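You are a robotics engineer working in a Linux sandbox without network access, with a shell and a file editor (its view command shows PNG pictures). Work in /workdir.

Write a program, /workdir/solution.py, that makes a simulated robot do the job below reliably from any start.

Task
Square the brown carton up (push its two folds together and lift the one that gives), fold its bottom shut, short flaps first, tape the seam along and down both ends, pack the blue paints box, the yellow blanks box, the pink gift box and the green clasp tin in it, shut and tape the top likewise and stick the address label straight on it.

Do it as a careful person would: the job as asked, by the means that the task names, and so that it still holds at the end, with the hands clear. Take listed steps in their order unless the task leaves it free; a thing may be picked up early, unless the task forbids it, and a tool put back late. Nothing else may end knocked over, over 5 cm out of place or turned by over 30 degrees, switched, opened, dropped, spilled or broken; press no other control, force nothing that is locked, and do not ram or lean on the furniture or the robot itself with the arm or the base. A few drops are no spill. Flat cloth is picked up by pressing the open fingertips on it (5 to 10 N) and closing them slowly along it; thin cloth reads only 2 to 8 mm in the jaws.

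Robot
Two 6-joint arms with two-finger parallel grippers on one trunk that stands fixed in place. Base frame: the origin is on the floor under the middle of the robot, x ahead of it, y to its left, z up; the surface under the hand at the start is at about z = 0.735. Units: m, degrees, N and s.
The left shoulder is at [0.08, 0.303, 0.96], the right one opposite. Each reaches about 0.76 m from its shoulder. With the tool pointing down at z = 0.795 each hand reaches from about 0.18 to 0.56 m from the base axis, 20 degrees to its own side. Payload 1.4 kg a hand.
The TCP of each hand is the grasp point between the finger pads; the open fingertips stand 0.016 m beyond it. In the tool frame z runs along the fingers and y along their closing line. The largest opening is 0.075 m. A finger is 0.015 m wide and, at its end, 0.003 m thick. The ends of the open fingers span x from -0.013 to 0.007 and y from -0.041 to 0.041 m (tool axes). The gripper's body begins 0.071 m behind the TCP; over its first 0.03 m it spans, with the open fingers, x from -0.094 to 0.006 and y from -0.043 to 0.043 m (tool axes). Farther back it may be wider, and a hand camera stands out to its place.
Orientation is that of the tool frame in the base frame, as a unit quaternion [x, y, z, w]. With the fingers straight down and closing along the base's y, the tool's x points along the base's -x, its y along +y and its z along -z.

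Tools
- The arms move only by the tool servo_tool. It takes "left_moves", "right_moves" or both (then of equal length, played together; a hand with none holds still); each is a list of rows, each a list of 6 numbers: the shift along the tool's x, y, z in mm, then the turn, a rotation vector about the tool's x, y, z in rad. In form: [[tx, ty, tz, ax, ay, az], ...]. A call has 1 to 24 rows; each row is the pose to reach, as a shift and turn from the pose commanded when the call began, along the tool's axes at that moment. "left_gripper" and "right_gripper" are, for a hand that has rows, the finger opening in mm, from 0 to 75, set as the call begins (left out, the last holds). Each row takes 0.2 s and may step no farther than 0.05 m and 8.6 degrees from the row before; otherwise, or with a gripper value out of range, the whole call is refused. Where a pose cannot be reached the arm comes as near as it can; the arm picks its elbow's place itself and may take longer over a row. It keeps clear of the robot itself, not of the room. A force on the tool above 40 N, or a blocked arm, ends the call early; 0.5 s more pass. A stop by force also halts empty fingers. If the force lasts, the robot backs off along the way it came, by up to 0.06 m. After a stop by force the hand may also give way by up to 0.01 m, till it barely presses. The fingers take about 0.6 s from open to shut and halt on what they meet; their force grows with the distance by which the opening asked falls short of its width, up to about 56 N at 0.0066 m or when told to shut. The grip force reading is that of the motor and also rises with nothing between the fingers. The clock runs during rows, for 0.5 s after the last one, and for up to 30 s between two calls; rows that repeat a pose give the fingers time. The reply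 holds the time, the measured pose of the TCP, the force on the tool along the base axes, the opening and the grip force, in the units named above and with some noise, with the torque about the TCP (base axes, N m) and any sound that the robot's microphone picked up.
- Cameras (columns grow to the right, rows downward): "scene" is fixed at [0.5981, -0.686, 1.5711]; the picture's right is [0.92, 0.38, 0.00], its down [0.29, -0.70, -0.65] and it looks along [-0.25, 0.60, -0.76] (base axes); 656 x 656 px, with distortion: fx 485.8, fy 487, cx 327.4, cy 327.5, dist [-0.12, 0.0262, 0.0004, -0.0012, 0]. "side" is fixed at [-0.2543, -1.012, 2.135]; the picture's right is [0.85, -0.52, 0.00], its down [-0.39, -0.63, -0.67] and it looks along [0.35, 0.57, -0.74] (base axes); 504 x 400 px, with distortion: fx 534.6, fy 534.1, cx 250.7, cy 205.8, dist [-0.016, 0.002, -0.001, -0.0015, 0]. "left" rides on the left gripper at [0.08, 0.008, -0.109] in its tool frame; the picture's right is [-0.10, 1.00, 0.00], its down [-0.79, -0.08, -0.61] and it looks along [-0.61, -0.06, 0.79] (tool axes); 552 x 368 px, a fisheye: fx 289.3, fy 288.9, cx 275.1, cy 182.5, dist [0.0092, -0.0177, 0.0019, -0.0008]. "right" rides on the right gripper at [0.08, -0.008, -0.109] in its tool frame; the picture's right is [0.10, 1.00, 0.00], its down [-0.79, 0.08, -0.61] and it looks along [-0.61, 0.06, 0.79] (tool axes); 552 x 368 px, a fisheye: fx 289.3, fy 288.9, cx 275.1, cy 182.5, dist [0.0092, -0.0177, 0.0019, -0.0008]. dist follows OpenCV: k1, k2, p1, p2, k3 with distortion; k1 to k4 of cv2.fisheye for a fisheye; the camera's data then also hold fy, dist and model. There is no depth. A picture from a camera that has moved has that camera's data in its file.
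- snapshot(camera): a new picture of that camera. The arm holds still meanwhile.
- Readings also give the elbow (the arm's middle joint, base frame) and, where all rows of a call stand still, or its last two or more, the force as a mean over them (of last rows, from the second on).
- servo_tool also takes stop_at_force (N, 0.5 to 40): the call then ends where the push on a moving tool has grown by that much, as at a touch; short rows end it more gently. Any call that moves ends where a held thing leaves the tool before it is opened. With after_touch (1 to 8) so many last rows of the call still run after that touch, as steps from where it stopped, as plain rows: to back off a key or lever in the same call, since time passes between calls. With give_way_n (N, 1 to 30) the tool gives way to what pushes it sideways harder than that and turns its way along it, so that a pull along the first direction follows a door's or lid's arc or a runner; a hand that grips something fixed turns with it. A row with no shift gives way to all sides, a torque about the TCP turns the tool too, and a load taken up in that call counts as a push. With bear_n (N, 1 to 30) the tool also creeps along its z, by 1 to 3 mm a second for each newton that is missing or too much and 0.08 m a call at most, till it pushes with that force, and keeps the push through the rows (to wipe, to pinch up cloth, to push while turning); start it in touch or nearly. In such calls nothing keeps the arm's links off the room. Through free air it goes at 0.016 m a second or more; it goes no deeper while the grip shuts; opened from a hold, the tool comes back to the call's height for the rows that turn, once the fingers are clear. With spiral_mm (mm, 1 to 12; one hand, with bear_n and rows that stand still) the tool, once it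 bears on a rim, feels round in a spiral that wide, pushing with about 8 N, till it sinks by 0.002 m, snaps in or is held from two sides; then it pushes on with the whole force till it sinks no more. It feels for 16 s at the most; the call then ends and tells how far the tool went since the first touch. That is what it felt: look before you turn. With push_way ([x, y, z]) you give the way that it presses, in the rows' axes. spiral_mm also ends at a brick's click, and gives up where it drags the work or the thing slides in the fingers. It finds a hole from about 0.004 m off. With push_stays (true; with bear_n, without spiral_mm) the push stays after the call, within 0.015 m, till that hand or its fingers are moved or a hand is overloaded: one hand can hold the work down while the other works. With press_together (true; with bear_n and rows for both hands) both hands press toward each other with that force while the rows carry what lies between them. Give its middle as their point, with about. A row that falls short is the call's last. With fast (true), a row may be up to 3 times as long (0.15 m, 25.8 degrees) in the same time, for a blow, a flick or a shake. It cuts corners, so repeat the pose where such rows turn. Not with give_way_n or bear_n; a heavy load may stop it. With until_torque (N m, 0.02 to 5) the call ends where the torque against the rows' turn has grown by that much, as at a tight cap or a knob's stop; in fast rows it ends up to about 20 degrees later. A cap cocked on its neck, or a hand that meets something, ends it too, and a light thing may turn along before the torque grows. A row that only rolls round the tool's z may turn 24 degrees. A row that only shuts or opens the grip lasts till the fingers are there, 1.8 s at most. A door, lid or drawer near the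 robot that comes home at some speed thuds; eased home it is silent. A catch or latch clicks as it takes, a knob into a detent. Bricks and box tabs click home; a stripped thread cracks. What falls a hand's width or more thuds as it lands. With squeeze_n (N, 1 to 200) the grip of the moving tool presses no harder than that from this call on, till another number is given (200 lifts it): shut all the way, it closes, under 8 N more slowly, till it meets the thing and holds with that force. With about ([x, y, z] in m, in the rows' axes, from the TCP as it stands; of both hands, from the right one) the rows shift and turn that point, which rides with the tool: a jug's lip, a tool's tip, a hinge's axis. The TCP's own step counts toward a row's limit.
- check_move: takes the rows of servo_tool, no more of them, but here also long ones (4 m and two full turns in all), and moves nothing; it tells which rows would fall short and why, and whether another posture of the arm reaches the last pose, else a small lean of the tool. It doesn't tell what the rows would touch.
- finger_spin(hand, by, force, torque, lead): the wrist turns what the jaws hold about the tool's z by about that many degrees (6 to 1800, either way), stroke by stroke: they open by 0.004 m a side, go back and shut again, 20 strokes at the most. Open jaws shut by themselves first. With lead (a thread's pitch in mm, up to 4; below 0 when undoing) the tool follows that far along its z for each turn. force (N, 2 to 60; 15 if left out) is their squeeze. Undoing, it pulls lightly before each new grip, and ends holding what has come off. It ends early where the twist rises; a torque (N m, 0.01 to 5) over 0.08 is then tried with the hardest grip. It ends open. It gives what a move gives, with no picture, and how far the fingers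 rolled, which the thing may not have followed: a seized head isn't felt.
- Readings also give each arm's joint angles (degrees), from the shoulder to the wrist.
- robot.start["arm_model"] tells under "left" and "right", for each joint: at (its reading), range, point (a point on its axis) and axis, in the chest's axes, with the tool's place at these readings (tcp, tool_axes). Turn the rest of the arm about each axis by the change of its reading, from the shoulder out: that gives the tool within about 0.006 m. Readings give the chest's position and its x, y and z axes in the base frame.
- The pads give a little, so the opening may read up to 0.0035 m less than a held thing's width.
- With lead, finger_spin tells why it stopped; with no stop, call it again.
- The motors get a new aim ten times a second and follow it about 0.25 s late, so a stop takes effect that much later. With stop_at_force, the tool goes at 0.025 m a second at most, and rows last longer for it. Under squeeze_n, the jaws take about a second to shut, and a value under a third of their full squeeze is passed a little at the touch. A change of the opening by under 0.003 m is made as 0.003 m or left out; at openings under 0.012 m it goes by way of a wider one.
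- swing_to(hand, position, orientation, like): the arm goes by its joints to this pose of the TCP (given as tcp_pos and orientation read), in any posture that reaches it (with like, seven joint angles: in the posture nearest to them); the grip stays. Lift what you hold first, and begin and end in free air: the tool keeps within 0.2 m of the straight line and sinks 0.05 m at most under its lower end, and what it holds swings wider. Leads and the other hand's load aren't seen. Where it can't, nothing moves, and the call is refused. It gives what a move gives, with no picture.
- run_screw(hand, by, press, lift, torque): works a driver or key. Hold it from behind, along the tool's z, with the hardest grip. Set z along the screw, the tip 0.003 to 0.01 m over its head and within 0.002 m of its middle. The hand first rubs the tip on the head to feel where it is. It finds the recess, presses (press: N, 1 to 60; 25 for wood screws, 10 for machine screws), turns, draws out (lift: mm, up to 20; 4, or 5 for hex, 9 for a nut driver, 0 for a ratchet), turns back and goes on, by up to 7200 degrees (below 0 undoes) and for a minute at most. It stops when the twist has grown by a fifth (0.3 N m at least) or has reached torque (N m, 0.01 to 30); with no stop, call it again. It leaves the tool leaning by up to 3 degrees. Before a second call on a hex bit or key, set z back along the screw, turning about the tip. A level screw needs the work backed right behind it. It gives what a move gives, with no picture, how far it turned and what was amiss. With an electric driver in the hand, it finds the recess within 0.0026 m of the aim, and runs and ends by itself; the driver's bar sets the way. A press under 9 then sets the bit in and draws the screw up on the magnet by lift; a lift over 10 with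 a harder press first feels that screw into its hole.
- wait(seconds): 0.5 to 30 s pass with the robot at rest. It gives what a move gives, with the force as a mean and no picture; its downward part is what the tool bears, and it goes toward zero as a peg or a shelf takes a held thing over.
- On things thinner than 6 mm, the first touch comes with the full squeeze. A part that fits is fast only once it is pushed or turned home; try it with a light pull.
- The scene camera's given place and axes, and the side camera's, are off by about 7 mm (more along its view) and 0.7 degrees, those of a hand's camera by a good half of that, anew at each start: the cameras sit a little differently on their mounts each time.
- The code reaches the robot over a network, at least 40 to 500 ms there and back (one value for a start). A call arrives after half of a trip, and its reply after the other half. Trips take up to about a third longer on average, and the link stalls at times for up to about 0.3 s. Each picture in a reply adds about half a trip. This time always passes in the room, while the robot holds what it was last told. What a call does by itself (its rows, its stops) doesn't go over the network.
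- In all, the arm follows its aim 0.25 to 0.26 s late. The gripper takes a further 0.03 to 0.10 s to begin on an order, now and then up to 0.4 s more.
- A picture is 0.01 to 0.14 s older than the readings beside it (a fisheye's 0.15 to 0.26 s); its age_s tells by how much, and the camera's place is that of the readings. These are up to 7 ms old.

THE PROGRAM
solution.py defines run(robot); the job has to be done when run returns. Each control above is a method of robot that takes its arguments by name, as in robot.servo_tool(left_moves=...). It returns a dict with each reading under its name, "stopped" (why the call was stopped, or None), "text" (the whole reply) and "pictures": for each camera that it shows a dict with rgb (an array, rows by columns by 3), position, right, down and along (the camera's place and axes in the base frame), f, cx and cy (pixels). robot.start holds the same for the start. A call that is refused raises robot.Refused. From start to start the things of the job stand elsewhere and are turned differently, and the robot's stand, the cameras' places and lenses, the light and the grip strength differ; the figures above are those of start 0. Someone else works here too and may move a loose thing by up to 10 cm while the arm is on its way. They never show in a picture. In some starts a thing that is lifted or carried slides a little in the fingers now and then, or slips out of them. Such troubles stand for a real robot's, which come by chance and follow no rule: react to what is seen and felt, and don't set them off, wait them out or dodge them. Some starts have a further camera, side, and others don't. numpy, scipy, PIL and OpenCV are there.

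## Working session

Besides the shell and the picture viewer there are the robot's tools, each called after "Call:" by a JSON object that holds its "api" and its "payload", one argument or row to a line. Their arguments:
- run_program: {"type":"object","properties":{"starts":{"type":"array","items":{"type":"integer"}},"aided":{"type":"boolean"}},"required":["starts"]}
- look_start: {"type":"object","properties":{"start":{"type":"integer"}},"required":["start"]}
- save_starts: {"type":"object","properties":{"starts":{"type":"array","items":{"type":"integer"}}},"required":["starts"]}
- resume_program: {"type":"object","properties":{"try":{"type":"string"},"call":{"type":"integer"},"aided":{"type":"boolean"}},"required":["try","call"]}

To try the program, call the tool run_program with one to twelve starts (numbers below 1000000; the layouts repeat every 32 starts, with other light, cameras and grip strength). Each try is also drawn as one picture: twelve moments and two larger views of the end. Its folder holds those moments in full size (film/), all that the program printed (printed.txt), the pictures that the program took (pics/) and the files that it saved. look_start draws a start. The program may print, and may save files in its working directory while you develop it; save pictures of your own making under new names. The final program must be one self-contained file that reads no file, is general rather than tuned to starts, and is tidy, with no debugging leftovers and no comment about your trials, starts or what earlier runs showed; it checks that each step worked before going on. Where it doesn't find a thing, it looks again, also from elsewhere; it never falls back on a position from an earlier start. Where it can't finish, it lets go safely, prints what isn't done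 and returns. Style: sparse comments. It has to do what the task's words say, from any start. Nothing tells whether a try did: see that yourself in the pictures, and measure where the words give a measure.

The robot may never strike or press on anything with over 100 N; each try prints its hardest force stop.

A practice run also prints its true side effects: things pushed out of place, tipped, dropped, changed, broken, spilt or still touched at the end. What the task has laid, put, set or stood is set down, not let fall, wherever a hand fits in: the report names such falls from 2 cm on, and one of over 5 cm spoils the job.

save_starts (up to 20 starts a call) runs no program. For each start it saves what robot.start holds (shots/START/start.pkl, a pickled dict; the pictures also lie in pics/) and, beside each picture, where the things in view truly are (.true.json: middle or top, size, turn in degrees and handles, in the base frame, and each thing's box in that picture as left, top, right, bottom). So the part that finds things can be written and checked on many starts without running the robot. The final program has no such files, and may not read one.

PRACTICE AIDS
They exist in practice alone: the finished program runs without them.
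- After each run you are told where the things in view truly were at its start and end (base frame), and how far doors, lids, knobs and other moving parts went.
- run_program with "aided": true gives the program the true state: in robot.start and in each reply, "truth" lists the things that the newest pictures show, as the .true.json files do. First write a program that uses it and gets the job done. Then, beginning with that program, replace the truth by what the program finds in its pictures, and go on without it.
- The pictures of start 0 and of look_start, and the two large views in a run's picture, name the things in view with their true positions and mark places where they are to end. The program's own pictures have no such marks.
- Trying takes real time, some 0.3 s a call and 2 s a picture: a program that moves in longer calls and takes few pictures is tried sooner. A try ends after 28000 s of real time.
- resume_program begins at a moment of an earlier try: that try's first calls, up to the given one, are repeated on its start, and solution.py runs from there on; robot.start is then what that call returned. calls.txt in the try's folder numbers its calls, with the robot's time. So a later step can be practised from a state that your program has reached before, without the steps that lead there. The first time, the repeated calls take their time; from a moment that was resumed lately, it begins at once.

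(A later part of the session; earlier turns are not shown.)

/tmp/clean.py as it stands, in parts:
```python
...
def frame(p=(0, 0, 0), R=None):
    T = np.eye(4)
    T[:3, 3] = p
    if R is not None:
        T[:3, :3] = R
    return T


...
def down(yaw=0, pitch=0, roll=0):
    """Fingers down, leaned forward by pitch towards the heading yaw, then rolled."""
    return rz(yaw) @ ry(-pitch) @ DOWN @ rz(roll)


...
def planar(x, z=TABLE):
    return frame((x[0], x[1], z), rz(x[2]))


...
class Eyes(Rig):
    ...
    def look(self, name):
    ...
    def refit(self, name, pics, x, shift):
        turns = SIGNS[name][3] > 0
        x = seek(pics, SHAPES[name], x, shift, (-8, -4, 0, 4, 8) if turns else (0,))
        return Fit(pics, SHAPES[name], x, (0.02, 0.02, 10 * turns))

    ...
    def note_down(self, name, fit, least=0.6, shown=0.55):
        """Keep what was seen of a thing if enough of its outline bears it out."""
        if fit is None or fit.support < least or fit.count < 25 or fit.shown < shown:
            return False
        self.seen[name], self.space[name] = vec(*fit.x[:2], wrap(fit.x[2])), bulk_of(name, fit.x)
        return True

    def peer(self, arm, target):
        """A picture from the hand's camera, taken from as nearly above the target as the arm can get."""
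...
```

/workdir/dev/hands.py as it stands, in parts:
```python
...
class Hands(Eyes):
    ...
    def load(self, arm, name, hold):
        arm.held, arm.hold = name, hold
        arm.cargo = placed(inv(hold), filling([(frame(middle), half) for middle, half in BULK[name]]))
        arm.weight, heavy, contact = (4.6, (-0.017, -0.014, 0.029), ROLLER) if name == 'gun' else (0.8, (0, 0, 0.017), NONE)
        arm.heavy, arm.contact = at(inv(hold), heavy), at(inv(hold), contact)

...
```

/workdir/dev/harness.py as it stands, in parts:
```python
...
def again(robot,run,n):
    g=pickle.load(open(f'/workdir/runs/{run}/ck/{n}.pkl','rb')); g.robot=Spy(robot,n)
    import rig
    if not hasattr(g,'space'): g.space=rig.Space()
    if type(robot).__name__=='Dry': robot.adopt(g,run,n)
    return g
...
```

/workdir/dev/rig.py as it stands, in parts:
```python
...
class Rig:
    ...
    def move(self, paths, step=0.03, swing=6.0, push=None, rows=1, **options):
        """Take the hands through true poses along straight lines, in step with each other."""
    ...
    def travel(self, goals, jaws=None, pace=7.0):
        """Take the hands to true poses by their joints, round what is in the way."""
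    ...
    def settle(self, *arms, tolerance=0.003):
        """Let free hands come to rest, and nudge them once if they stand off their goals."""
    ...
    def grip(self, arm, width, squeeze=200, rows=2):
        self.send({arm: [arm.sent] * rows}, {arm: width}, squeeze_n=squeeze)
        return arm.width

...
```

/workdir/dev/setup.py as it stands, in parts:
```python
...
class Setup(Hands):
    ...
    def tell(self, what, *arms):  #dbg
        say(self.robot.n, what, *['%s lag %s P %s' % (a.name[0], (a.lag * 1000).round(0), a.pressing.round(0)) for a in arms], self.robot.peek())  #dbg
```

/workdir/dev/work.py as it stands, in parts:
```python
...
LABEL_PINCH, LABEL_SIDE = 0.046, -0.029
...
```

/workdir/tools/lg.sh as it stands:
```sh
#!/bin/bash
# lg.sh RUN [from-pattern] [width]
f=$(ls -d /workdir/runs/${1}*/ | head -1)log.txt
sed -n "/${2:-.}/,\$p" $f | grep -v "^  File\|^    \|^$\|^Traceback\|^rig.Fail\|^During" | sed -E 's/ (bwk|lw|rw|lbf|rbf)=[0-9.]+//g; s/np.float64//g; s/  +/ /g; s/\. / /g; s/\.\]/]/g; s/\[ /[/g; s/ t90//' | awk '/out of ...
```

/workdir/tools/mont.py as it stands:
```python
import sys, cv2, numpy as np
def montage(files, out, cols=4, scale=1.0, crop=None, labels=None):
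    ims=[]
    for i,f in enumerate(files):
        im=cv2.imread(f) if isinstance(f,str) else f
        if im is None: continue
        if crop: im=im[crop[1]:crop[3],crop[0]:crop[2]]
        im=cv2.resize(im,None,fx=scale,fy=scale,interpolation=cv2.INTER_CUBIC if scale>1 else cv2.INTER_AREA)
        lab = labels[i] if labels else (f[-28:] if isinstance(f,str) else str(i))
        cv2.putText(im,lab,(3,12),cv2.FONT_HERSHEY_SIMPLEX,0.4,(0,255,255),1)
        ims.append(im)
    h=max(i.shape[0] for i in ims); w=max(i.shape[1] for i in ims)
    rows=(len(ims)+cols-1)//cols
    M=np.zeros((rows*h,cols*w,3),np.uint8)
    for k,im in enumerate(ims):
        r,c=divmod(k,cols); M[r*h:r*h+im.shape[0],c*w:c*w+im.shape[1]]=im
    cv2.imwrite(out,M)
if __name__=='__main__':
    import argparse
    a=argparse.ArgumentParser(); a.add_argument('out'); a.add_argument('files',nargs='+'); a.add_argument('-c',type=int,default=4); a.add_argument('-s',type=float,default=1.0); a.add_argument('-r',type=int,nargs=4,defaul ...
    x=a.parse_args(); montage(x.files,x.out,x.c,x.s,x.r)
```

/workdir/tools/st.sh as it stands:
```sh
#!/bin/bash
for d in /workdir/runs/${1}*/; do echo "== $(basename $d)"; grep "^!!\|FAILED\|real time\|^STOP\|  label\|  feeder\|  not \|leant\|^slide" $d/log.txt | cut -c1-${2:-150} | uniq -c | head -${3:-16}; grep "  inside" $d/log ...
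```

Call:
{"api": "run_program", "payload": {
  "starts": [93,71,69,98],
  "aided": true
}}

```text
start 93: the program ran to its end; ended at 1337 s after 813 calls; force stops 0; side effects: none; picture: runs/069_start93/film.png
truly, at the start (base frame, m): brown carton middle [0.362, 0.148, 0.737], turned -81.0 degrees; blue paints box middle [0.48, 0.351, 0.754], turned -178.0 degrees; brown carton inside top [0.318, 0.141, 0.813], turned -81.0 degrees; yellow blanks box middle [0.367, 0.346, 0.752], turned 71.0 degrees; pink gift box middle [0.398, 0.466, 0.749], turned -83.0 degrees; green clasp tin middle [0.444, -0.286, 0.752], turned -101.0 degrees; address label middle [0.597, 0.421, 0.81], turned -86.0 degrees; brown carton back bottom flap middle [0.299, -0.014, 0.746], turned to 0.0 degrees (shut 90.0, open 0.0); brown carton right bottom flap middle [0.308, -0.048, 0.739], turned to -0.0 degrees (shut 90.0, open 0.0); brown carton back wall middle [0.387, 0.0, 0.746], turned to 178.0 degrees (shut 90.0, open 0.0); brown carton front bottom flap middle [0.274, 0.134, 0.737], turned to 0.0 degrees (shut 90.0, open 0.0); brown carton right wall middle [0.392, -0.035, 0.739], turned to 2.0 degrees (shut 90.0, open 0.0); brown carton left bottom flap middle [0.273, 0.169, 0.743], turned to 0.0 degrees (shut 90.0, open 0.0); brown carton left wall middle [0.356, 0.183, 0.743], turned to 2.0 degrees (shut 90.0, open 0.0); brown carton back top flap middle [0.474, 0.015, 0.746], turned to 0.0 degrees (shut 90.0, open 0.0); brown carton right top flap middle [0.476, -0.02, 0.739], turned to -0.0 degrees (shut 90.0, open 0.0)
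truly, at the end (base frame, m): brown carton middle [0.366, -0.03, 0.787], turned 113.0 degrees; blue paints box middle [0.449, 0.061, 0.761], turned -66.0 degrees; brown carton inside top [0.437, 0.0, 0.743], turned 113.0 degrees; yellow blanks box middle [0.381, 0.038, 0.759], turned 113.0 degrees; pink gift box middle [0.387, 0.042, 0.79], turned -65.0 degrees; green clasp tin middle [0.468, -0.015, 0.758], turned 163.0 degrees; address label middle [0.462, 0.013, 0.84], turned -158.0 degrees; brown carton right wall middle [0.394, 0.103, 0.787], turned to 90.2 degrees (shut 90.0, open 0.0); brown carton left top flap middle [0.465, -0.069, 0.833], turned to 91.9 degrees (shut 90.0, open 0.0); brown carton front top flap middle [0.401, -0.015, 0.838], turned to 90.2 degrees (shut 90.0, open 0.0); brown carton left wall middle [0.48, -0.104, 0.787], turned to 90.2 degrees (shut 90.0, open 0.0); brown carton back top flap middle [0.473, 0.014, 0.838], turned to 90.2 degrees (shut 90.0, open 0.0); brown carton left bottom flap middle [0.465, -0.069, 0.74], turned to 89.7 degrees (shut 90.0, open 0.0); red tape gun middle [0.55, -0.172, 0.764], turned 1.0 degrees; brown carton front bottom flap middle [0.401, -0.015, 0.737], turned to 90.0 degrees (shut 90.0, open 0.0); brown carton back wall middle [0.508, 0.028, 0.787], turned to 89.8 degrees (shut 90.0, open 0.0)
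truly, parts that move: brown carton back bottom flap turns from 90 (shut) to 0 (open) degrees: 0 at the start, -15.5 to 90.5 on the way, 90 at the end; brown carton right bottom flap turns from 90 (shut) to 0 (open) degrees: -0 at the start, -0 to 172 on the way, 89.7 at the end; brown carton back wall turns from 90 (shut) to 0 (open) degrees: 178 at the start, 45 to 178 on the way, 89.8 at the end; brown carton front bottom flap turns from 90 (shut) to 0 (open) degrees: 0 at the start, -2.5 to 90.5 on the way, 90 at the end; brown carton right wall turns from 90 (shut) to 0 (open) degrees: 2 at the start, 2 to 135 on the way, 90.2 at the end; brown carton left bottom flap turns from 90 (shut) to 0 (open) degrees: 0 at the start, 0 to 172 on the way, 89.7 at the end; brown carton left wall turns from 90 (shut) to 0 (open) degrees: 2 at the start, 2 to 135 on the way, 90.2 at the end; brown carton back top flap turns from 90 (shut) to 0 (open) degrees: 0 at the start, 0 to 90.4 on the way, 90.2 at the end
The carton is packed, sealed and labelled.

start 71: the program ran to its end; ended at 1395 s after 855 calls; force stops 0; side effects: none; picture: runs/069_start71/film.png
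truly, at the start (base frame, m): brown carton middle [0.48, 0.179, 0.737], turned -78.0 degrees; blue paints box middle [0.351, 0.621, 0.754], turned -109.0 degrees; brown carton inside top [0.437, 0.17, 0.813], turned -78.0 degrees; yellow blanks box middle [0.312, 0.498, 0.752], turned -115.0 degrees; pink gift box middle [0.322, 0.356, 0.749], turned -93.0 degrees; green clasp tin middle [0.366, -0.316, 0.752], turned 95.0 degrees; address label middle [0.586, 0.451, 0.81], turned -67.0 degrees; brown carton back bottom flap middle [0.425, 0.014, 0.746], turned to 0.0 degrees (shut 90.0, open 0.0); brown carton right bottom flap middle [0.437, -0.02, 0.739], turned to -0.0 degrees (shut 90.0, open 0.0); brown carton front bottom flap middle [0.394, 0.16, 0.737], turned to 0.0 degrees (shut 90.0, open 0.0); brown carton left bottom flap middle [0.39, 0.195, 0.743], turned to 0.0 degrees (shut 90.0, open 0.0); brown carton back wall middle [0.512, 0.032, 0.746], turned to 178.0 degrees (shut 90.0, open 0.0); brown carton right wall middle [0.52, -0.002, 0.739], turned to 2.0 degrees (shut 90.0, open 0.0); brown carton left wall middle [0.473, 0.213, 0.743], turned to 2.0 degrees (shut 90.0, open 0.0); red tape gun middle [0.497, -0.167, 0.764], turned 2.0 degrees; label feeder middle [0.61, 0.461, 0.772], turned -67.0 degrees
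truly, at the end (base frame, m): brown carton middle [0.353, -0.027, 0.787], turned 112.0 degrees; blue paints box middle [0.442, 0.059, 0.761], turned -71.0 degrees; brown carton inside top [0.424, 0.002, 0.743], turned 112.0 degrees; yellow blanks box middle [0.368, 0.042, 0.759], turned -66.0 degrees; pink gift box middle [0.375, 0.043, 0.79], turned -68.0 degrees; green clasp tin middle [0.462, -0.01, 0.758], turned -28.0 degrees; address label middle [0.448, 0.01, 0.841], turned -158.0 degrees; brown carton right top flap middle [0.395, 0.069, 0.834], turned to 89.7 degrees (shut 90.0, open 0.0); brown carton right wall middle [0.382, 0.104, 0.787], turned to 91.1 degrees (shut 90.0, open 0.0); brown carton front top flap middle [0.388, -0.012, 0.839], turned to 89.3 degrees (shut 90.0, open 0.0); brown carton back top flap middle [0.461, 0.014, 0.838], turned to 90.0 degrees (shut 90.0, open 0.0); brown carton right bottom flap middle [0.395, 0.069, 0.74], turned to 89.7 degrees (shut 90.0, open 0.0); brown carton back wall middle [0.496, 0.029, 0.787], turned to 88.9 degrees (shut 90.0, open 0.0); label feeder middle [0.61, 0.461, 0.772], turned -67.0 degrees; brown carton front bottom flap middle [0.388, -0.012, 0.737], turned to 90.0 degrees (shut 90.0, open 0.0)
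truly, parts that move: brown carton back bottom flap turns from 90 (shut) to 0 (open) degrees: 0 at the start, -15.7 to 90.5 on the way, 90 at the end; brown carton right bottom flap turns from 90 (shut) to 0 (open) degrees: -0 at the start, -0 to 172 on the way, 89.7 at the end; brown carton front bottom flap turns from 90 (shut) to 0 (open) degrees: 0 at the start, -0.2 to 90.4 on the way, 90 at the end; brown carton left bottom flap turns from 90 (shut) to 0 (open) degrees: 0 at the start, 0 to 172 on the way, 89.7 at the end; brown carton back wall turns from 90 (shut) to 0 (open) degrees: 178 at the start, 45 to 178 on the way, 88.9 at the end; brown carton right wall turns from 90 (shut) to 0 (open) degrees: 2 at the start, 2 to 135 on the way, 91.1 at the end; brown carton left wall turns from 90 (shut) to 0 (open) degrees: 2 at the start, 2 to 135 on the way, 91.1 at the end; brown carton left top flap turns from 90 (shut) to 0 (open) degrees: 0 at the start, -0.7 to 172 on the way, 91.7 at the end
The carton is packed, sealed and labelled.

start 69: the program ran to its end; ended at 555 s after 315 calls; force stops 0; side effects: none; picture: runs/069_start69/film.png
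truly, at the start (base frame, m): brown carton middle [0.39, -0.026, 0.737], turned -63.0 degrees; blue paints box middle [0.415, 0.392, 0.754], turned -98.0 degrees; brown carton inside top [0.35, -0.046, 0.813], turned -63.0 degrees; yellow blanks box middle [0.274, 0.345, 0.752], turned -63.0 degrees; pink gift box middle [0.387, 0.171, 0.749], turned 169.0 degrees; green clasp tin middle [0.338, -0.509, 0.752], turned 127.0 degrees; address label middle [0.533, 0.212, 0.81], turned -83.0 degrees; brown carton left bottom flap middle [0.298, -0.033, 0.743], turned to 0.0 degrees (shut 90.0, open 0.0); brown carton front bottom flap middle [0.311, -0.066, 0.737], turned to 0.0 degrees (shut 90.0, open 0.0); label feeder middle [0.559, 0.215, 0.772], turned -83.0 degrees; brown carton left wall middle [0.374, 0.006, 0.743], turned to 2.0 degrees (shut 90.0, open 0.0); brown carton back bottom flap middle [0.38, -0.2, 0.746], turned to 0.0 degrees (shut 90.0, open 0.0); brown carton left top flap middle [0.449, 0.045, 0.743], turned to 0.0 degrees (shut 90.0, open 0.0); brown carton right bottom flap middle [0.399, -0.229, 0.739], turned to -0.0 degrees (shut 90.0, open 0.0); brown carton back wall middle [0.459, -0.159, 0.746], turned to 178.0 degrees (shut 90.0, open 0.0); brown carton front top flap middle [0.469, 0.015, 0.737], turned to 0.0 degrees (shut 90.0, open 0.0)
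truly, at the end (base frame, m): brown carton middle [0.542, 0.009, 0.861], turned 110.0 degrees; blue paints box middle [0.415, 0.392, 0.754], turned -98.0 degrees; brown carton inside top [0.47, -0.017, 0.906], turned 110.0 degrees; yellow blanks box middle [0.274, 0.345, 0.752], turned -63.0 degrees; pink gift box middle [0.535, 0.348, 0.749], turned -174.0 degrees; green clasp tin middle [0.338, -0.509, 0.752], turned 127.0 degrees; address label middle [0.533, 0.212, 0.81], turned -83.0 degrees; brown carton right bottom flap middle [0.444, 0.053, 0.907], turned to 92.6 degrees (shut 90.0, open 0.0); brown carton back bottom flap middle [0.425, -0.031, 0.936], turned to 51.3 degrees (shut 90.0, open 0.0); brown carton front bottom flap middle [0.515, -0.001, 0.937], turned to 48.9 degrees (shut 90.0, open 0.0); label feeder middle [0.559, 0.215, 0.772], turned -83.0 degrees; brown carton back wall middle [0.397, -0.041, 0.861], turned to 91.1 degrees (shut 90.0, open 0.0); red tape gun middle [0.462, -0.336, 0.764], turned -3.0 degrees
truly, parts that move: brown carton left bottom flap turns from 90 (shut) to 0 (open) degrees: 0 at the start, 0 to 172 on the way, 92.5 at the end; brown carton front bottom flap turns from 90 (shut) to 0 (open) degrees: 0 at the start, -1 to 90.4 on the way, 48.9 at the end; brown carton left wall turns from 90 (shut) to 0 (open) degrees: 2 at the start, 2 to 135 on the way, 88.9 at the end; brown carton back bottom flap turns from 90 (shut) to 0 (open) degrees: 0 at the start, -16.3 to 90.5 on the way, 51.3 at the end; brown carton left top flap turns from 90 (shut) to 0 (open) degrees: 0 at the start, 0 to 2.4 on the way, 1.2 at the end; brown carton right bottom flap turns from 90 (shut) to 0 (open) degrees: -0 at the start, -0.3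 to 172 on the way, 92.6 at the end; brown carton back wall turns from 90 (shut) to 0 (open) degrees: 178 at the start, 45 to 178 on the way, 91.1 at the end; brown carton front top flap turns from 90 (shut) to 0 (open) degrees: 0 at the start, -0.2 to 3.1 on the way, 1.2 at the end
Stopped because the far flap is not pinched. Not done: shutting and taping the bottom; turning the carton upright; packing; shutting and taping the top; putting the tape gun back; labelling.

start 98: the program ran to its end; ended at 1457 s after 801 calls; force stops 1, the hardest at 40 N; side effects: none; picture: runs/069_start98/film.png
truly, at the start (base frame, m): brown carton middle [0.438, 0.128, 0.737], turned -79.0 degrees; blue paints box middle [0.477, 0.289, 0.754], turned 2.0 degrees; brown carton inside top [0.394, 0.12, 0.813], turned -79.0 degrees; yellow blanks box middle [0.351, 0.314, 0.752], turned 33.0 degrees; pink gift box middle [0.495, 0.42, 0.749], turned 23.0 degrees; green clasp tin middle [0.333, -0.434, 0.752], turned -71.0 degrees; address label middle [0.596, 0.354, 0.81], turned -83.0 degrees; brown carton back bottom flap middle [0.379, -0.035, 0.746], turned to 0.0 degrees (shut 90.0, open 0.0); brown carton right bottom flap middle [0.389, -0.069, 0.739], turned to -0.0 degrees (shut 90.0, open 0.0); brown carton front bottom flap middle [0.35, 0.112, 0.737], turned to 0.0 degrees (shut 90.0, open 0.0); brown carton left bottom flap middle [0.348, 0.147, 0.743], turned to 0.0 degrees (shut 90.0, open 0.0); brown carton back wall middle [0.466, -0.019, 0.746], turned to 178.0 degrees (shut 90.0, open 0.0); brown carton right wall middle [0.472, -0.053, 0.739], turned to 2.0 degrees (shut 90.0, open 0.0); brown carton left wall middle [0.431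, 0.163, 0.743], turned to 2.0 degrees (shut 90.0, open 0.0); brown carton back top flap middle [0.553, -0.002, 0.746], turned to 0.0 degrees (shut 90.0, open 0.0); brown carton right top flap middle [0.556, -0.037, 0.739], turned to -0.0 degrees (shut 90.0, open 0.0)
truly, at the end (base frame, m): brown carton middle [0.371, -0.03, 0.787], turned 111.0 degrees; blue paints box middle [0.457, 0.063, 0.761], turned 112.0 degrees; brown carton inside top [0.443, -0.002, 0.743], turned 111.0 degrees; yellow blanks box middle [0.387, 0.041, 0.759], turned 112.0 degrees; pink gift box middle [0.393, 0.038, 0.79], turned 111.0 degrees; green clasp tin middle [0.475, -0.012, 0.758], turned -35.0 degrees; address label middle [0.466, 0.017, 0.84], turned -159.0 degrees; brown carton right top flap middle [0.416, 0.068, 0.834], turned to 89.9 degrees (shut 90.0, open 0.0); brown carton right wall middle [0.402, 0.103, 0.787], turned to 89.4 degrees (shut 90.0, open 0.0); brown carton front top flap middle [0.407, -0.016, 0.838], turned to 90.2 degrees (shut 90.0, open 0.0); brown carton back top flap middle [0.478, 0.014, 0.838], turned to 90.2 degrees (shut 90.0, open 0.0); brown carton right bottom flap middle [0.416, 0.068, 0.74], turned to 89.7 degrees (shut 90.0, open 0.0); label feeder middle [0.623, 0.357, 0.772], turned -83.0 degrees; brown carton back wall middle [0.514, 0.028, 0.787], turned to 90.6 degrees (shut 90.0, open 0.0)
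truly, parts that move: brown carton back bottom flap turns from 90 (shut) to 0 (open) degrees: 0 at the start, -15.4 to 90.5 on the way, 90 at the end; brown carton right bottom flap turns from 90 (shut) to 0 (open) degrees: -0 at the start, -0 to 172 on the way, 89.7 at the end; brown carton front bottom flap turns from 90 (shut) to 0 (open) degrees: 0 at the start, -0.1 to 90.4 on the way, 90 at the end; brown carton left bottom flap turns from 90 (shut) to 0 (open) degrees: 0 at the start, 0 to 172 on the way, 89.7 at the end; brown carton back wall turns from 90 (shut) to 0 (open) degrees: 178 at the start, 45 to 178 on the way, 90.6 at the end; brown carton right wall turns from 90 (shut) to 0 (open) degrees: 2 at the start, 2 to 135 on the way, 89.4 at the end; brown carton left wall turns from 90 (shut) to 0 (open) degrees: 2 at the start, 2 to 135 on the way, 89.4 at the end; brown carton back top flap turns from 90 (shut) to 0 (open) degrees: 0 at the start, -0.5 to 90.3 on the way, 90.2 at the end
The carton is packed, sealed and labelled.
```

```bash
cd /workdir && tools/st.sh 069; tools/lg.sh 069_start69 "== checkpoint.*short" 170 60
```

```text
== 069_start69
      1   not pink (array([  0.376,   0.164, -12.892]), np.float64(0.48), 19, np.float64(0.98))
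      1 !! tape_end (0.055,) the carton is not as it should be
      3 !! tape_end (0.055,) the far flap is not pinched
      1 FAILED shutting and taping the bottom the far flap is not pinched Traceback (most recent call last):
      1 real time 568

== 069_start71
      1   not blue (array([ 0.347,  0.616, 71.335]), np.float64(0.47), 21, np.float64(0.98))
      1 !! tape_end (0.055,) the tape does not cover the seam
      1   feeder 0.0 0.0
      1   label [-0.    -0.027] 0.10399988560291717 1.0 68 0.9855072463768116
      1 real time 1651
blue 35 yellow 19 pink 25 green 62 
== 069_start93
      1   not pink (array([  0.387,   0.466, -82.382]), np.float64(0.8), 24, np.float64(0.97))
      1   [482] servo_tool None ['the right forearm leant on something, up to 5 N']
      1   [483] servo_tool None ['the right forearm leant on something, up to 5 N']
      1 !! tape_end (-0.02,) the tape does not run
      1   feeder 0.04186700667653765 1.0
      1   label [ 0.004 -0.029] 0.15529224614247994 1.0 46 0.9787234042553191
      1 real time 1602
blue 48 yellow 26 pink 17 green 42 
== 069_start98
      1   not blue (array([ 0.465,  0.372, 20.8  ]), np.float64(0.16), 7, np.float64(0.98))
      1 !! stow ('pink',) the pink gift box is not where it was
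      1 slide pink [-0.087 -0.025  0.   ] [15.613 41.025 98.611 21.518  0.227 -0.136]
      1 STOP stopped in row 1 (left hand): the force on the tool passed its limit at 40 N (the readings are from after the stop); the commanded pose is now th
      1 !! peel_label () the force on the tool passed its limit at 40 N (the readings are from after the stop)
      1   feeder 0.0 0.37142857142857144
      1   label [ 0.008 -0.028] -0.4990005685674106 1.0 54 0.9818181818181818
      1 real time 1675
blue 89 yellow 61 pink 57 green 44 
== checkpoint 173 short
 flaps -3,0:0.94/205 -3,49:0.78/157 66,0:0.86/179 65,49:0.69/131
176 carton [0.428 0 ] [114 1 92 93 -3 0] 0.94/205 shown 1.00 | C[0.511, 0.041, 0.861] y115 bbfk=-5.3
177 carton [0.428 0 ] [114 1 92 93 -3 0] 0.94/204 shown 1.00 | C[0.511, 0.041, 0.861] y115 bbfk=-5.3
178 carton [0.428 0 ] [114 1 93 93 -3 0] 0.94/206 shown 1.00 | C[0.511, 0.041, 0.861] y115 bbfk=-5.3
184 pinch l lag [-1 0 -4] P [-1 1 1] r lag [-3 -0 -2] P [3 2 -1] 
186 (4, 11, 79) l lag [3 1 -4] P [-5 -0 1] r lag [3 9 19] P [6 3 -2] 
187 ((3.8), 20, 63) l lag [5 2 -4] P [-5 -0 1] r lag [-2 6 6] P [5 2 -3] 
188 ((4.5), 27, 60) l lag [6 1 -4] P [-6 0 1] r lag [-3 5 5] P [6 3 -3] 
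189 ((5.4), 35, 59) l lag [6 1 -4] P [-7 -0 1] r lag [-2 6 6] P [7 3 -4] 
190 ((6.2), 44, 58) l lag [6 1 -4] P [-7 -0 1] r lag [-1 7 6] P [6 2 -5] 
191 ((6.9), 53, 57) l lag [6 1 -4] P [-6 0 1] r lag [-1 8 7] P [5 2 -7] 
192 ((7.7), 64, 56) l lag [6 1 -4] P [-6 0 1] r lag [1 8 4] P [3 0 -6] 
193 ((7.9), 77, 53) l lag [5 2 -4] P [-4 0 1] r lag [-1 8 3] P [2 -0 -7] 
195 twist l lag [1 5 -4] P [-2 0 -0] 
197 carton [0.432 0.013] [117 1 90 91 90 30] 0.77/101 shown 0.65 | C[0.508, 0.046, 0.861] y117 bbfk=90.5 btfk=6.6 fbf=24.2
198 42 l lag [4 0 2] P [-2 -1 -3] r lag [-2 3 3] P [4 2 -13] 
199 57 l lag [6 3 7] P [-1 -3 -6] r lag [-2 3 3] P [3 2 -13] 
200 73 l lag [13 5 11] P [-1 -2 -8] r lag [-3 3 2] P [2 1 -13] 
201 90 l lag [14 5 12] P [-0 -2 -10] r lag [-3 3 2] P [2 1 -13] 
203 room l lag [10 4 4] P [-2 0 -9] r lag [-0 -0 1] P [-0 0 -13] 
207 hold l lag [3 -6 -0] P [0 1 -14] 
212 saw gun [0.428 -0.443 65.11 ] 0.84/104 err [-20.1 -12 -0.9]
218 took gun 0.0218 [0 0 -0.002]
== checkpoint 219 gun
220 carton [0.43 0.004] [116 -0 90 90 90 90] 0.56/24 shown 0.23 | C[0.509, 0.047, 0.861] y117 bbfk=90.5 btfk=5.8 fbf=90.1
221 carton [0.43 0.003] [116 1 90 90 90 90] 0.62/25 shown 0.22 | C[0.509, 0.047, 0.861] y117 bbfk=90.5 btfk=5.8 fbf=90.1
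!! tape_end (0.055,) the carton is not as it should be
 ~~~~~~~~~~~~~~^^^^^^
235 saw gun [0.431 -0.442 65.593] 0.87/108 err [-18.8 -13.4 -0.4]
 flaps 57,57:0.86/169 57,92:0.91/170 89,57:0.79/153 89,91:0.82/151
238 carton [0.429 0.015] [115 2 90 90 57 92] 0.92/171 shown 0.99 | C[0.511, 0.053, 0.861] y116 bbfk=53.4 fbf=53.1
239 carton [0.429 0.015] [115 2 90 90 57 92] 0.92/172 shown 0.99 | C[0.511, 0.053, 0.861] y116 bbfk=53.4 fbf=53.1
240 carton [0.429 0.015] [115 2 90 90 57 93] 0.91/171 shown 0.99 | C[0.511, 0.053, 0.861] y116 bbfk=53.4 fbf=53.1
246 pinch l lag [0 1 -2] P [1 -1 -1] r lag [0 -0 1] P [-0 -0 -0] 
!! tape_end (0.055,) the far flap is not pinched
 flaps 21,54:0.83/163 21,92:0.84/161 58,54:0.87/166 58,92:0.87/162
254 carton [0.454 -0.01 ] [112 1 90 90 58 94] 0.88/163 shown 0.99 | C[0.538, 0.025, 0.861] y112 bbfk=52.9 fbf=49.4
255 carton [0.454 -0.01 ] [111 1 90 90 58 94] 0.88/164 shown 0.99 | C[0.538, 0.025, 0.861] y112 bbfk=52.9 fbf=49.4
256 carton [0.454 -0.01 ] [112 1 90 90 57 95] 0.88/164 shown 0.99 | C[0.538, 0.025, 0.861] y112 bbfk=52.9 fbf=49.4
261 pinch l lag [1 4 -2] P [-0 -1 0] r lag [-2 2 -0] P [1 0 -1] 
!! tape_end (0.055,) the far flap is not pinched
 flaps 22,49:0.84/161 22,92:0.84/160 58,49:0.92/172 58,92:0.91/169
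269 carton [0.478 -0.033] [108 0 90 90 58 94] 0.93/173 shown 0.99 | C[0.563, -0.001, 0.861] y109 bbfk=52.7 fbf=49.4
270 carton [0.478 -0.033] [108 0 90 90 58 94] 0.93/173 shown 0.99 | C[0.563, -0.001, 0.861] y109 bbfk=52.7 fbf=49.4
274 clasp l lag [2 -1 2] P [2 -5 -1] r lag [-1 1 -0] P [-2 4 0] 
275 turned l lag [3 -1 1] P [1 -4 1] r lag [-0 1 -1] P [-2 4 0] 
279 carton [0.432 -0.001] [112 0 90 90 58 94] 0.93/151 shown 0.87 | C[0.514, 0.036, 0.861] y113 bbfk=52.7 fbf=49.4
280 carton [0.432 -0.001] [112 0 90 90 57 96] 0.94/152 shown 0.87 | C[0.514, 0.036, 0.861] y113 bbfk=52.7 fbf=49.4
285 pinch l lag [1 3 -1] P [0 -1 -0] r lag [-2 1 -0] P [1 0 -1] 
!! tape_end (0.055,) the far flap is not pinched
FAILED shutting and taping the bottom the far flap is not pinched Traceback (most recent call last):
296 saw gun [0.431 -0.437 65.306] 0.76/117 err [-18.1 -9.1 -0.7]
301 took gun 0.0218 [-0.001 0 -0.001]
314 saw gun [0.482 -0.34 -3.807] 0.90/132 err [-17.8 -11.8 -0.8]
real time 568
```

```bash
cd /workdir && grep -n "tape does not cover" -B32 runs/069_start71/log.txt | grep -E "roll|tape|flaps|carton" | cut -c1-170 | sed 's/np.float64//g' | head -30; grep -E "^  tape" runs/069_*/log.txt | cut -c1-140; grep -n "tape does not run" -B20 runs/069_start93/log.txt | grep -E "roll" | cut -c1-150 | head -24
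```

```text
99-233 carton [0.437 0.007] [116.  -2.  90.  90.  90.  90.] 0.99/87 shown 0.48 | C[0.503, 0.041, 0.861] y116 t90 bbfk=90.5 btfk=6.6 bwk=88.8 fbf=89.2 ftf=3.3 lbf=93.5 rbf
100-234 carton [0.437 0.007] [116.  -2.  90.  90.  90.  90.] 0.99/87 shown 0.48 | C[0.503, 0.041, 0.861] y116 t90 bbfk=90.5 btfk=6.6 bwk=88.8 fbf=89.2 ftf=3.3 lbf=93.5 rb
101-237 roll [-153.75  -45.    112.      0.      0.  ] at [-150.    6.  -53.] P [-0.2 -0.8  0.3]  
102-238 roll [-123.75  -45.    112.      1.      0.  ] at [-130.   -4.  -42.] P [1.5 0.4 0.1]  
103-239 roll [-129.75  -56.    112.      0.      0.  ] at [-127.    2.  -60.] P [-0.7  1.2  1.1]  
104-240 roll [-123.75  -52.    112.      2.      0.  ] at [-123.    2.  -49.] P [ 2.3 -0.9 -0.8]  
106-241 roll [-123.75  -46.    112.      5.5     0.5 ] at [-121.   -2.  -42.] P [4.9 0.8 1. ] rip 
108-242 roll [-123.75  -12.    112.      5.5     0.5 ] at [-121.   -4.   -5.] P [4.6 1.5 1.2] rip 
109-243 roll [-121.75    2.    112.      3.5     0.5 ] at [-97.   0.  15.] P [-0.1  2.5  1.5]  
110-244 roll [-97.1  12.  112.    0.5  -2. ] at [-91.   3.  14.] P [ 0.2 -1.1 -2.5]  
112-245 roll [-92.1  12.  112.    0.5  -5.5] at [-91.   3.  12.] P [ 0.6 -0.6 -5.6] rip 
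114-246 roll [-20.   12.  100.    0.5  -5.5] at [-19.   1.  12.] P [ 0.5 -0.3 -5.8] rip, rip 
116-250 roll [55.  12.  90.   0.5 -5.5] at [56. -1. 13.] P [ 0.4  0.4 -5.3] rip, rip 
117-251 roll [ 58.  12. 115.   0.  -3.] at [53. -3. 13.] P [-0.3  1.6 -1.7]  
118-252 roll [ 58.  12. 126.   0.  -3.] at [55. -1. 13.] P [-0.3  0.9 -2.2]  
120-253 roll [ 35.  90. 110.   0.   0.] at [ 39. -14. 120.] P [ 0.8 -1.2 -2.7] snap 
122-  flaps 66,51:0.72/141 66,88:0.91/166 88,57:0.96/179 88,88:0.99/179
123-269 carton [0.434 0.008] [117.  -1.  90.  90.  88.  89.] 0.99/179 shown 0.99 | C[0.502, 0.043, 0.861] y116 t90 bbfk=90.4 bwk=88.8 fbf=90.4 lbf=92.1 rbf=92
124-  tape [62. 61. 62. 62. 62. 61. 61. 61. 60. 60. 62. 24.]
125-  tape [3. 3. 4.]
126:!! tape_end (0.055,) the tape does not cover the seam
130-  File "/workdir/dev/seal.py", line 281, in tape_end
131:    raise Failure('the tape does not cover the seam')
132:rig.Failure: the tape does not cover the seam
runs/069_start71/log.txt:  tape [62. 61. 62. 62. 62. 61. 61. 61. 60. 60. 62. 24.]
runs/069_start71/log.txt:  tape [3. 3. 4.]
runs/069_start71/log.txt:  tape [62. 62. 61. 62. 62. 63. 61. 61. 60. 60. 60. 26.]
runs/069_start71/log.txt:  tape [6. 4. 5.]
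runs/069_start71/log.txt:  tape [63. 62. 62. 61. 62. 62. 62. 61. 61. 61. 60. 61.]
runs/069_start71/log.txt:  tape [13. 11. 12.]
runs/069_start71/log.txt:  tape [57. 57. 57. 57. 56. 56. 55. 56. 56. 55. 55. 55.]
runs/069_start71/log.txt:  tape [7. 6. 7.]
runs/069_start71/log.txt:  tape [61. 60. 61. 60. 61. 61. 61. 61. 62. 62. 61. 61.]
runs/069_start71/log.txt:  tape [13. 12. 12.]
runs/069_start93/log.txt:  tape [52. 52. 51. 53. 53. 54. 57. 57. 57. 57. 58. 58.]
runs/069_start93/log.txt:  tape [25. 24. 26.]
runs/069_start93/log.txt:  tape [49. 50. 49. 51. 52. 52. 50. 54. 55. 54. 54. 54.]
runs/069_start93/log.txt:  tape [28. 29. 31.]
runs/069_start93/log.txt:  tape [46. 48. 49. 50. 54. 52. 54. 53. 54. 56. 56. 57.]
runs/069_start93/log.txt:  tape [25. 24. 24.]
runs/069_start93/log.txt:  tape [47. 47. 49. 47. 49. 50. 51. 49. 51. 52. 52. 52.]
runs/069_start93/log.txt:  tape [29. 27. 26.]
runs/069_start98/log.txt:  tape [62. 63. 62. 63. 62. 61. 62. 61. 61. 60. 59. 61.]
runs/069_start98/log.txt:  tape [23. 23. 23.]
runs/069_start98/log.txt:  tape [64. 62. 63. 62. 63. 62. 61. 62. 63. 61. 62. 62.]
runs/069_start98/log.txt:  tape [29. 29. 30.]
runs/069_start98/log.txt:  tape [63. 62. 63. 61. 62. 62. 62. 62. 60. 61. 61. 62.]
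runs/069_start98/log.txt:  tape [22. 21. 22.]
runs/069_start98/log.txt:  tape [63. 63. 63. 61. 63. 62. 62. 61. 61. 60. 61. 62.]
runs/069_start98/log.txt:  tape [30. 27. 27.]
299-641 roll [-153.75  -45.    112.      0.      0.  ] at [-146.    7.  -51.] P [-1.2  1.1  2. ]  
300-642 roll [-123.75  -45.    112.      1.      0.  ] at [-125.   -5.  -44.] P [0.5 1.8 0.9]  
301-643 roll [-115.75  -45.    112.      1.      0.  ] at [-124.   -6.  -44.] P [1.6 0.7 0.1]  
302-644 roll [-129.75  -56.    112.      0.      0.  ] at [-131.    2.  -63.] P [-0.5  2.1  2.1]  
303-645 roll [-123.75  -52.    112.      2.      0.  ] at [-123.   -4.  -50.] P [1.  2.4 1.8]  
305-646 roll [-123.75  -46.    112.      5.5     0.5 ] at [-121.   -2.  -47.] P [4.  3.2 2.7] rip 
307-647 roll [-123.75  -12.    112.      5.5     0.5 ] at [-120.   -2.  -11.] P [3.9 3.2 2.6] snap, rip, rip 
308-648 roll [-121.75    2.    112.      3.5     0.5 ] at [-120.   -3.    6.] P [2.8 1.3 0.9]  
309-649 roll [-121.75    8.    112.      3.5     0.5 ] at [-101.   -0.   18.] P [0.7 2.  0.5]  
310-650 roll [-100.    12.   112.     0.5   -2. ] at [-90.   1.  17.] P [ 0.  -1.1 -3.4]  
312-651 roll [-95.   12.  112.    0.5  -5.5] at [-89.  -1.  16.] P [-0.3  0.3 -5.5] rip 
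313-652 roll [-20.   12.  100.    0.5  -5.5] at [-18.  -4.  14.] P [-0.4  2.8 -3.5]  
315-653 roll [-17.  12. 115.   0.  -3.] at [-23.  -7.  15.] P [ 0.3  1.  -2.9] snap, rip 
316-654 roll [-17.  12. 126.   0.  -3.] at [-21.  -6.  15.] P [ 0.3  0.5 -3.4]  
318-655 roll [-40.  90. 110.   0.   0.] at [-34. -14. 114.] P [-0.4  0.4 -1.8] snap 
```

```bash
cd /workdir && grep -n "STOP" -B8 -A22 runs/069_start98/log.txt | grep -v "^[0-9]*- *[~^F]" | cut -c1-170 | sed 's/np.float64//g' | head -34; n=$(grep -B3 STOP runs/069_start98/log.txt | grep -oE "^  \[[0-9]+\]" | tr -dc 0-9); echo $n; awk -v n=$n '$1>n-7 && $1<n+8' runs/069_start98/trace.txt | cut -c1-200
```

```text
345-711 took gun 0.0219 [-0.001 -0.003 -0.002]
346-724 saw gun [ 0.492 -0.252 15.504] 0.89/118 err [-11.8   0.1  -0.5]
347-== checkpoint 724 putting the tape gun back
348-##### labelling 724
349-725 carton [0.426 0.003] [112.  -1.  90.  89.  84.  86.] 1.00/52 shown 0.37 | C[0.371, -0.03, 0.787] y112 t90 bbfk=90 btfk=90.3 fbf=90 ftf=90.3 lbf=89.7 ltf=92.1 lw=8
350-727 carton [0.427 0.001] [112.  -0.  90.  89.  84.  86.] 0.94/131 shown 0.99 | C[0.371, -0.03, 0.787] y112 t90 bbfk=90 btfk=90.3 bwk=90.6 fbf=90 ftf=90.3 lbf=89.7 ltf
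351-731 saw label [0.588 0.353 6.743] 0.79/86 err [-8.4 -1.  -0.3]
352-  [737] servo_tool stopped in row 1 (left hand): the force on the tool passed its limit at 40 N (the readings are from after the stop); the commanded pose is now the 
353:STOP stopped in row 1 (left hand): the force on the tool passed its limit at 40 N (the readings are from after the stop); the commanded pose is now the measured one
354-!! peel_label () the force on the tool passed its limit at 40 N (the readings are from after the stop)
357-    n=g.robot.n; aims={a:a.aim.copy() for a in orders}; plain(g,orders,jaws,**k); ok=1
360-    raise Failure(r['stopped'].split(';')[0].split(': ')[-1])
361-rig.Failure: the force on the tool passed its limit at 40 N (the readings are from after the stop)
362-
363-746 saw label [0.592 0.356 7.868] 0.83/98 err [-7.4  1.1  0.9]
364-753 ('label', 0.0002) l lag [ 3.  1. 13.] P [ 6. -0. -4.] 
365-  feeder 0.0 0.37142857142857144
366-== checkpoint 757 peeled
367-800 carton [0.427 0.   ] [112.  -0.  90.  89.  84.  86.] 0.94/130 shown 0.99 | C[0.371, -0.03, 0.787] y111 t90 btfk=90.2 bwk=90.6 ftf=90.2 ltf=92.1 lw=89.4 rbf=89.7 r
368-  label [ 0.008 -0.028] -0.4990005685674106 1.0 54 0.9818181818181818
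369-== checkpoint 801 labelling
370-real time 1675
737
733 733 travel/send/send l 16 ok q [ 13.  32. 151. -67.  -6. -87.] dq [ 0.2  0.1 -0.4  0.3 -0.6  0. ] push [0. 0. 0.] P [-1.1 -0.   0.4] F [0.8 0.7 2.2] w 0.0262
732 733 attempt/peel_label/travel l 29 ok q [ 13.  32. 151. -67.  -6. -87.] dq [ 0.2  0.1 -0.4  0.3 -0.6  0. ] push [0. 0. 0.] P [-1.1 -0.   0.4] F [0.8 0.7 2.2] w 0.0262
734 734 attempt/peel_label/move l 2 ok q [ 13.  36. 146. -66.  -5. -87.] dq [ 0.2 -0.1  0.1  0.2 -0.3  0.2] push [0. 0. 0.] P [ 0.7 -0.2 -0.3] F [-2.7  0.6  2.9] w 0.0262
735 735 attempt/peel_label/settle l 1 ok q [ 13.  36. 146. -66.  -5. -87.] dq [ 0.1 -0.1  0.1  0.5  0.   0.2] push [0. 0. 0.] P [ 0.1 -0.1  0.2] F [-2.3  1.1  2.5] w 0.0262
736 736 attempt/peel_label/move l 4 ok q [ 12.  41. 140. -64.  -5. -88.] dq [ 0.2  0.1  0.1  0.2 -0.2  0.2] push [0. 0. 0.] P [ 0.6 -0.3 -0.2] F [-2.8 -0.5  2.2] w 0.0262
738 738 attempt/withdraw/move l 3 ok q [ 12.  40. 140. -66.  -5. -89.] dq [ 0.  -0.1 -0.  -0.2  0.1  0. ] push [0. 0. 0.] P [ 0.  -0.  -0.1] F [ 1.2  0.  -0.1] w 0.0301
739 739 attempt/withdraw/move l 4 ok q [ 13.  24. 149. -60.  -6. -88.] dq [-0.1  0.6  0.3 -2.2  0.  -0.1] push [0. 0. 0.] P [ 1.9  0.1 -1.5] F [ 2.6  0.  -2.6] w 0.0301
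740 740 attempt/withdraw/move r 3 ok q [-90. -12. 101.  78.  -1.  -0.] dq [ 0. -0.  0. -0. -0.  0.] push [0. 0. 0.] P [ 0. -0.  0.] F [ 0.8  0.6 -1.3] w 0.0577
744 744 travel/send/send l 14 ok q [ 5. 50. 53. 78. -0. -1.] dq [-0.3  0.   0.3 -1.   0.1 -0.4] push [0. 0. 0.] P [-0.5  0.4  1.4] F [-7.4  0.1 -1.9] w 0.0301
743 744 peel_label/peer/travel l 27 ok q [ 5. 50. 53. 78. -0. -1.] dq [-0.3  0.   0.3 -1.   0.1 -0.4] push [0. 0. 0.] P [-0.5  0.4  1.4] F [-7.4  0.1 -1.9] w 0.0301
```

```bash
cd /workdir && grep -h "^  label \[" runs/06*/log.txt | cut -c1-40; grep -h "('label'" runs/0*/log.txt | cut -c1-90 | head -20; python3 - <<'EOF'
import json,glob
f=sorted(glob.glob('/workdir/shots/2/pics/*scene*.true.json'))[0]
d=json.load(open(f))
for t in (d if isinstance(d,list) else d.get('things',d)):
    if 'label' in t['name']: print(t)
EOF
ls runs/069_start98/snaps | tail -8; python3 tools/mont.py /tmp/m.png runs/069_start98/snaps/0731_left.png runs/069_start98/snaps/0746_left.png -c 2 -s 1.4
```

```text
  label [ 0.002 -0.028] 0.39696556377583
  label [ 0.002 -0.031] 0.04754779138913
  label [-0.    -0.027] 0.10399988560291
  label [ 0.004 -0.029] 0.15529224614247
  label [ 0.008 -0.028] -0.4990005685674
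792 ('label', 0.0) l lag [2. 2. 9.] P [ 4. -1. -4.] C[0.354, -0.03, 0.787] y114 t90 btfk=9
894 ('label', 0.0) l lag [ 2.  2. 10.] P [ 4. -1. -3.] C[0.356, -0.025, 0.787] y113 t90 bt
718 ('label', 0.0) l lag [ 1.  0. 10.] P [ 6. -0. -4.] 
807 ('label', 0.0) l lag [ 5.  1. 13.] P [ 1.  0. -2.] 
767 ('label', 0.0003) l lag [ 1.  2. 11.] P [ 5. -0. -3.] 
753 ('label', 0.0002) l lag [ 3.  1. 13.] P [ 6. -0. -4.] 
{'name': 'address label', 'centre': [0.596, 0.354, 0.81], 'size': [0.076, 0.114, 0.0], 'yaw': -83.0, 'tilt': 0, 'foot_top_z': [0.809, 0.811], 'box': [464, 210, 514, 244]}
0746_left.pkl
0746_left.png
0757_scene.pkl
0757_scene.png
0800_scene.pkl
0800_scene.png
0801_scene.pkl
0801_scene.png
```

View /tmp/m.png

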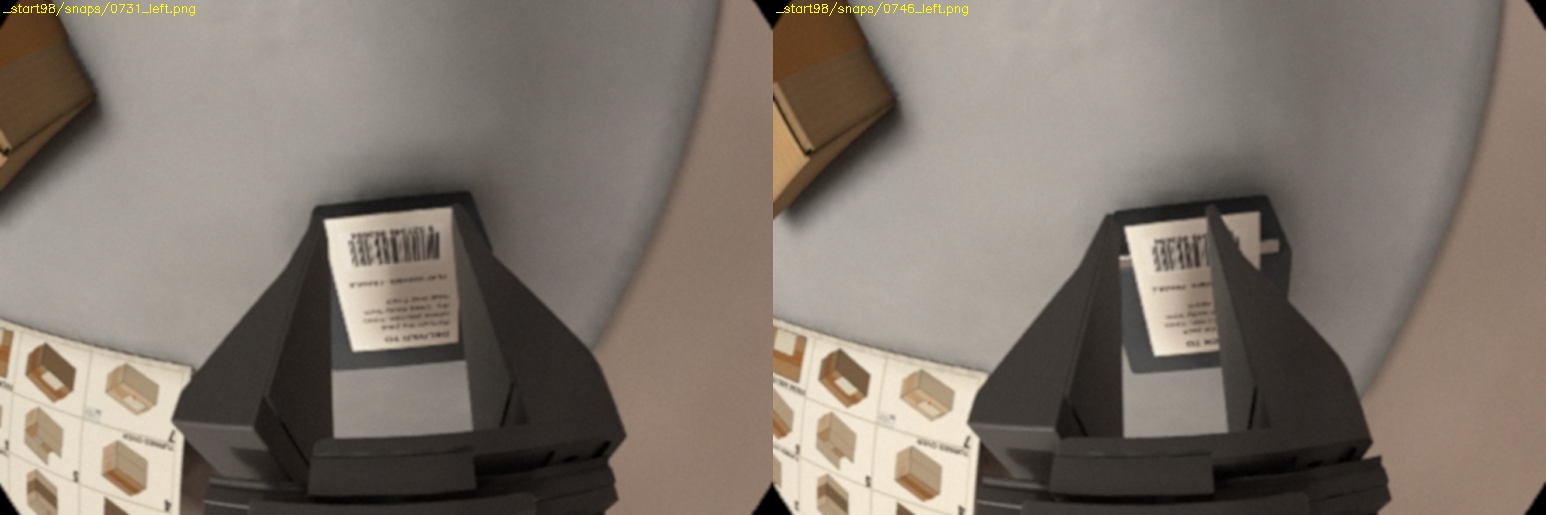

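```bash
cd /workdir && grep "== checkpoint" runs/069_start98/log.txt | head -2; cat > solution.py <<'EOF'
import sys; sys.path.insert(0,'/workdir/dev')
from work import *
from harness import *
import glob,os
@guarded
def run(robot):
    n=min(int(os.path.basename(f)[:-4]) for f in glob.glob('/workdir/runs/069_start98/ck/*.pkl'))
    g=again(robot,'069_start98',n); L=g.L
    pic=g.peer(L, vec(*g.seen['label'][:2], TABLE + LABEL_HIGH))
    g.note_down('label', g.refit('label', [pic], g.seen['label'], 0.025), 0.5, 0.3)
    A = planar(g.seen['label'], TABLE + LABEL_HIGH)
    hold = tip((-LABEL_PINCH, 0, 0), down(0, 65, -90))
    g.travel({L: A @ hold @ frame((0, 0, -0.05))}, {L: 0.026})
    g.move({L: A @ hold @ frame((0, 0, -0.025))}, step=0.015); g.settle(L); g.look('left'); g.tell('pre',L)
    g.move({L: A @ hold}, step=0.008); g.settle(L,tolerance=1); g.look('left'); g.look('scene'); g.tell('at',L)
    for w in (0.018,0.012):
        g.grip(L,w,rows=4); g.look('left'); g.tell(w,L)
    g.grip(L,0,rows=6); g.look('left'); g.look('scene'); g.tell('shut',L)
EOF
```

```text
== checkpoint 73 finding the things
== checkpoint 99 making room
```

Call:
{"api": "resume_program", "payload": {
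  "try": "069_start98",
  "call": 73,
  "aided": true
}}

```text
start 98: the program ran to its end; ended at 183 s after 19 calls; force stops 0; side effects: order label is still touched; picture: runs/070_start98/film.png
truly, at the start (base frame, m): brown carton middle [0.438, 0.128, 0.737], turned -79.0 degrees; blue paints box middle [0.477, 0.289, 0.754], turned 2.0 degrees; brown carton inside top [0.394, 0.12, 0.813], turned -79.0 degrees; yellow blanks box middle [0.351, 0.314, 0.752], turned 33.0 degrees; pink gift box middle [0.495, 0.42, 0.749], turned 23.0 degrees; green clasp tin middle [0.333, -0.434, 0.752], turned -71.0 degrees; address label middle [0.596, 0.354, 0.81], turned -83.0 degrees; brown carton back bottom flap middle [0.379, -0.035, 0.746], turned to 0.0 degrees (shut 90.0, open 0.0); brown carton right bottom flap middle [0.389, -0.069, 0.739], turned to -0.0 degrees (shut 90.0, open 0.0); brown carton front bottom flap middle [0.35, 0.112, 0.737], turned to 0.0 degrees (shut 90.0, open 0.0); brown carton left bottom flap middle [0.348, 0.147, 0.743], turned to 0.0 degrees (shut 90.0, open 0.0); brown carton back wall middle [0.466, -0.019, 0.746], turned to 178.0 degrees (shut 90.0, open 0.0); brown carton right wall middle [0.472, -0.053, 0.739], turned to 2.0 degrees (shut 90.0, open 0.0); brown carton left wall middle [0.431, 0.163, 0.743], turned to 2.0 degrees (shut 90.0, open 0.0); brown carton back top flap middle [0.553, -0.002, 0.746], turned to 0.0 degrees (shut 90.0, open 0.0); brown carton right top flap middle [0.556, -0.037, 0.739], turned to -0.0 degrees (shut 90.0, open 0.0)
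truly, at the end (base frame, m): blue paints box middle [0.477, 0.289, 0.754], turned 2.0 degrees; brown carton inside top [0.394, 0.12, 0.813], turned -79.0 degrees; yellow blanks box middle [0.351, 0.314, 0.752], turned 33.0 degrees; pink gift box middle [0.495, 0.42, 0.749], turned 23.0 degrees; green clasp tin middle [0.333, -0.434, 0.752], turned -71.0 degrees; address label middle [0.602, 0.356, 0.818], turned -83.0 degrees; label feeder middle [0.622, 0.357, 0.772], turned -83.0 degrees; brown carton left top flap middle [0.514, 0.179, 0.743], turned to 0.0 degrees (shut 90.0, open 0.0); brown carton front top flap middle [0.525, 0.145, 0.737], turned to 0.0 degrees (shut 90.0, open 0.0); brown carton left wall middle [0.431, 0.163, 0.743], turned to 2.0 degrees (shut 90.0, open 0.0); brown carton left bottom flap middle [0.348, 0.147, 0.743], turned to 0.0 degrees (shut 90.0, open 0.0); brown carton front bottom flap middle [0.35, 0.112, 0.737], turned to 0.0 degrees (shut 90.0, open 0.0); brown carton back top flap middle [0.553, -0.002, 0.746], turned to 0.0 degrees (shut 90.0, open 0.0); brown carton back wall middle [0.466, -0.019, 0.746], turned to 178.0 degrees (shut 90.0, open 0.0); brown carton right top flap middle [0.556, -0.037, 0.739], turned to -0.0 degrees (shut 90.0, open 0.0); brown carton right wall middle [0.472, -0.053, 0.739], turned to 2.0 degrees (shut 90.0, open 0.0)
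truly, parts that move: brown carton back bottom flap turns from 90 (shut) to 0 (open) degrees: 0 at the start, 0 to 0 on the way, 0 at the end; brown carton right bottom flap turns from 90 (shut) to 0 (open) degrees: -0 at the start, -0 to -0 on the way, -0 at the end; brown carton front bottom flap turns from 90 (shut) to 0 (open) degrees: 0 at the start, 0 to 0 on the way, 0 at the end; brown carton left bottom flap turns from 90 (shut) to 0 (open) degrees: 0 at the start, 0 to 0 on the way, 0 at the end; brown carton back wall turns from 90 (shut) to 0 (open) degrees: 178 at the start, 178 to 178 on the way, 178 at the end; brown carton right wall turns from 90 (shut) to 0 (open) degrees: 2 at the start, 2 to 2 on the way, 2 at the end; brown carton left wall turns from 90 (shut) to 0 (open) degrees: 2 at the start, 2 to 2 on the way, 2 at the end; brown carton back top flap turns from 90 (shut) to 0 (open) degrees: 0 at the start, 0 to 0 on the way, 0 at the end
```

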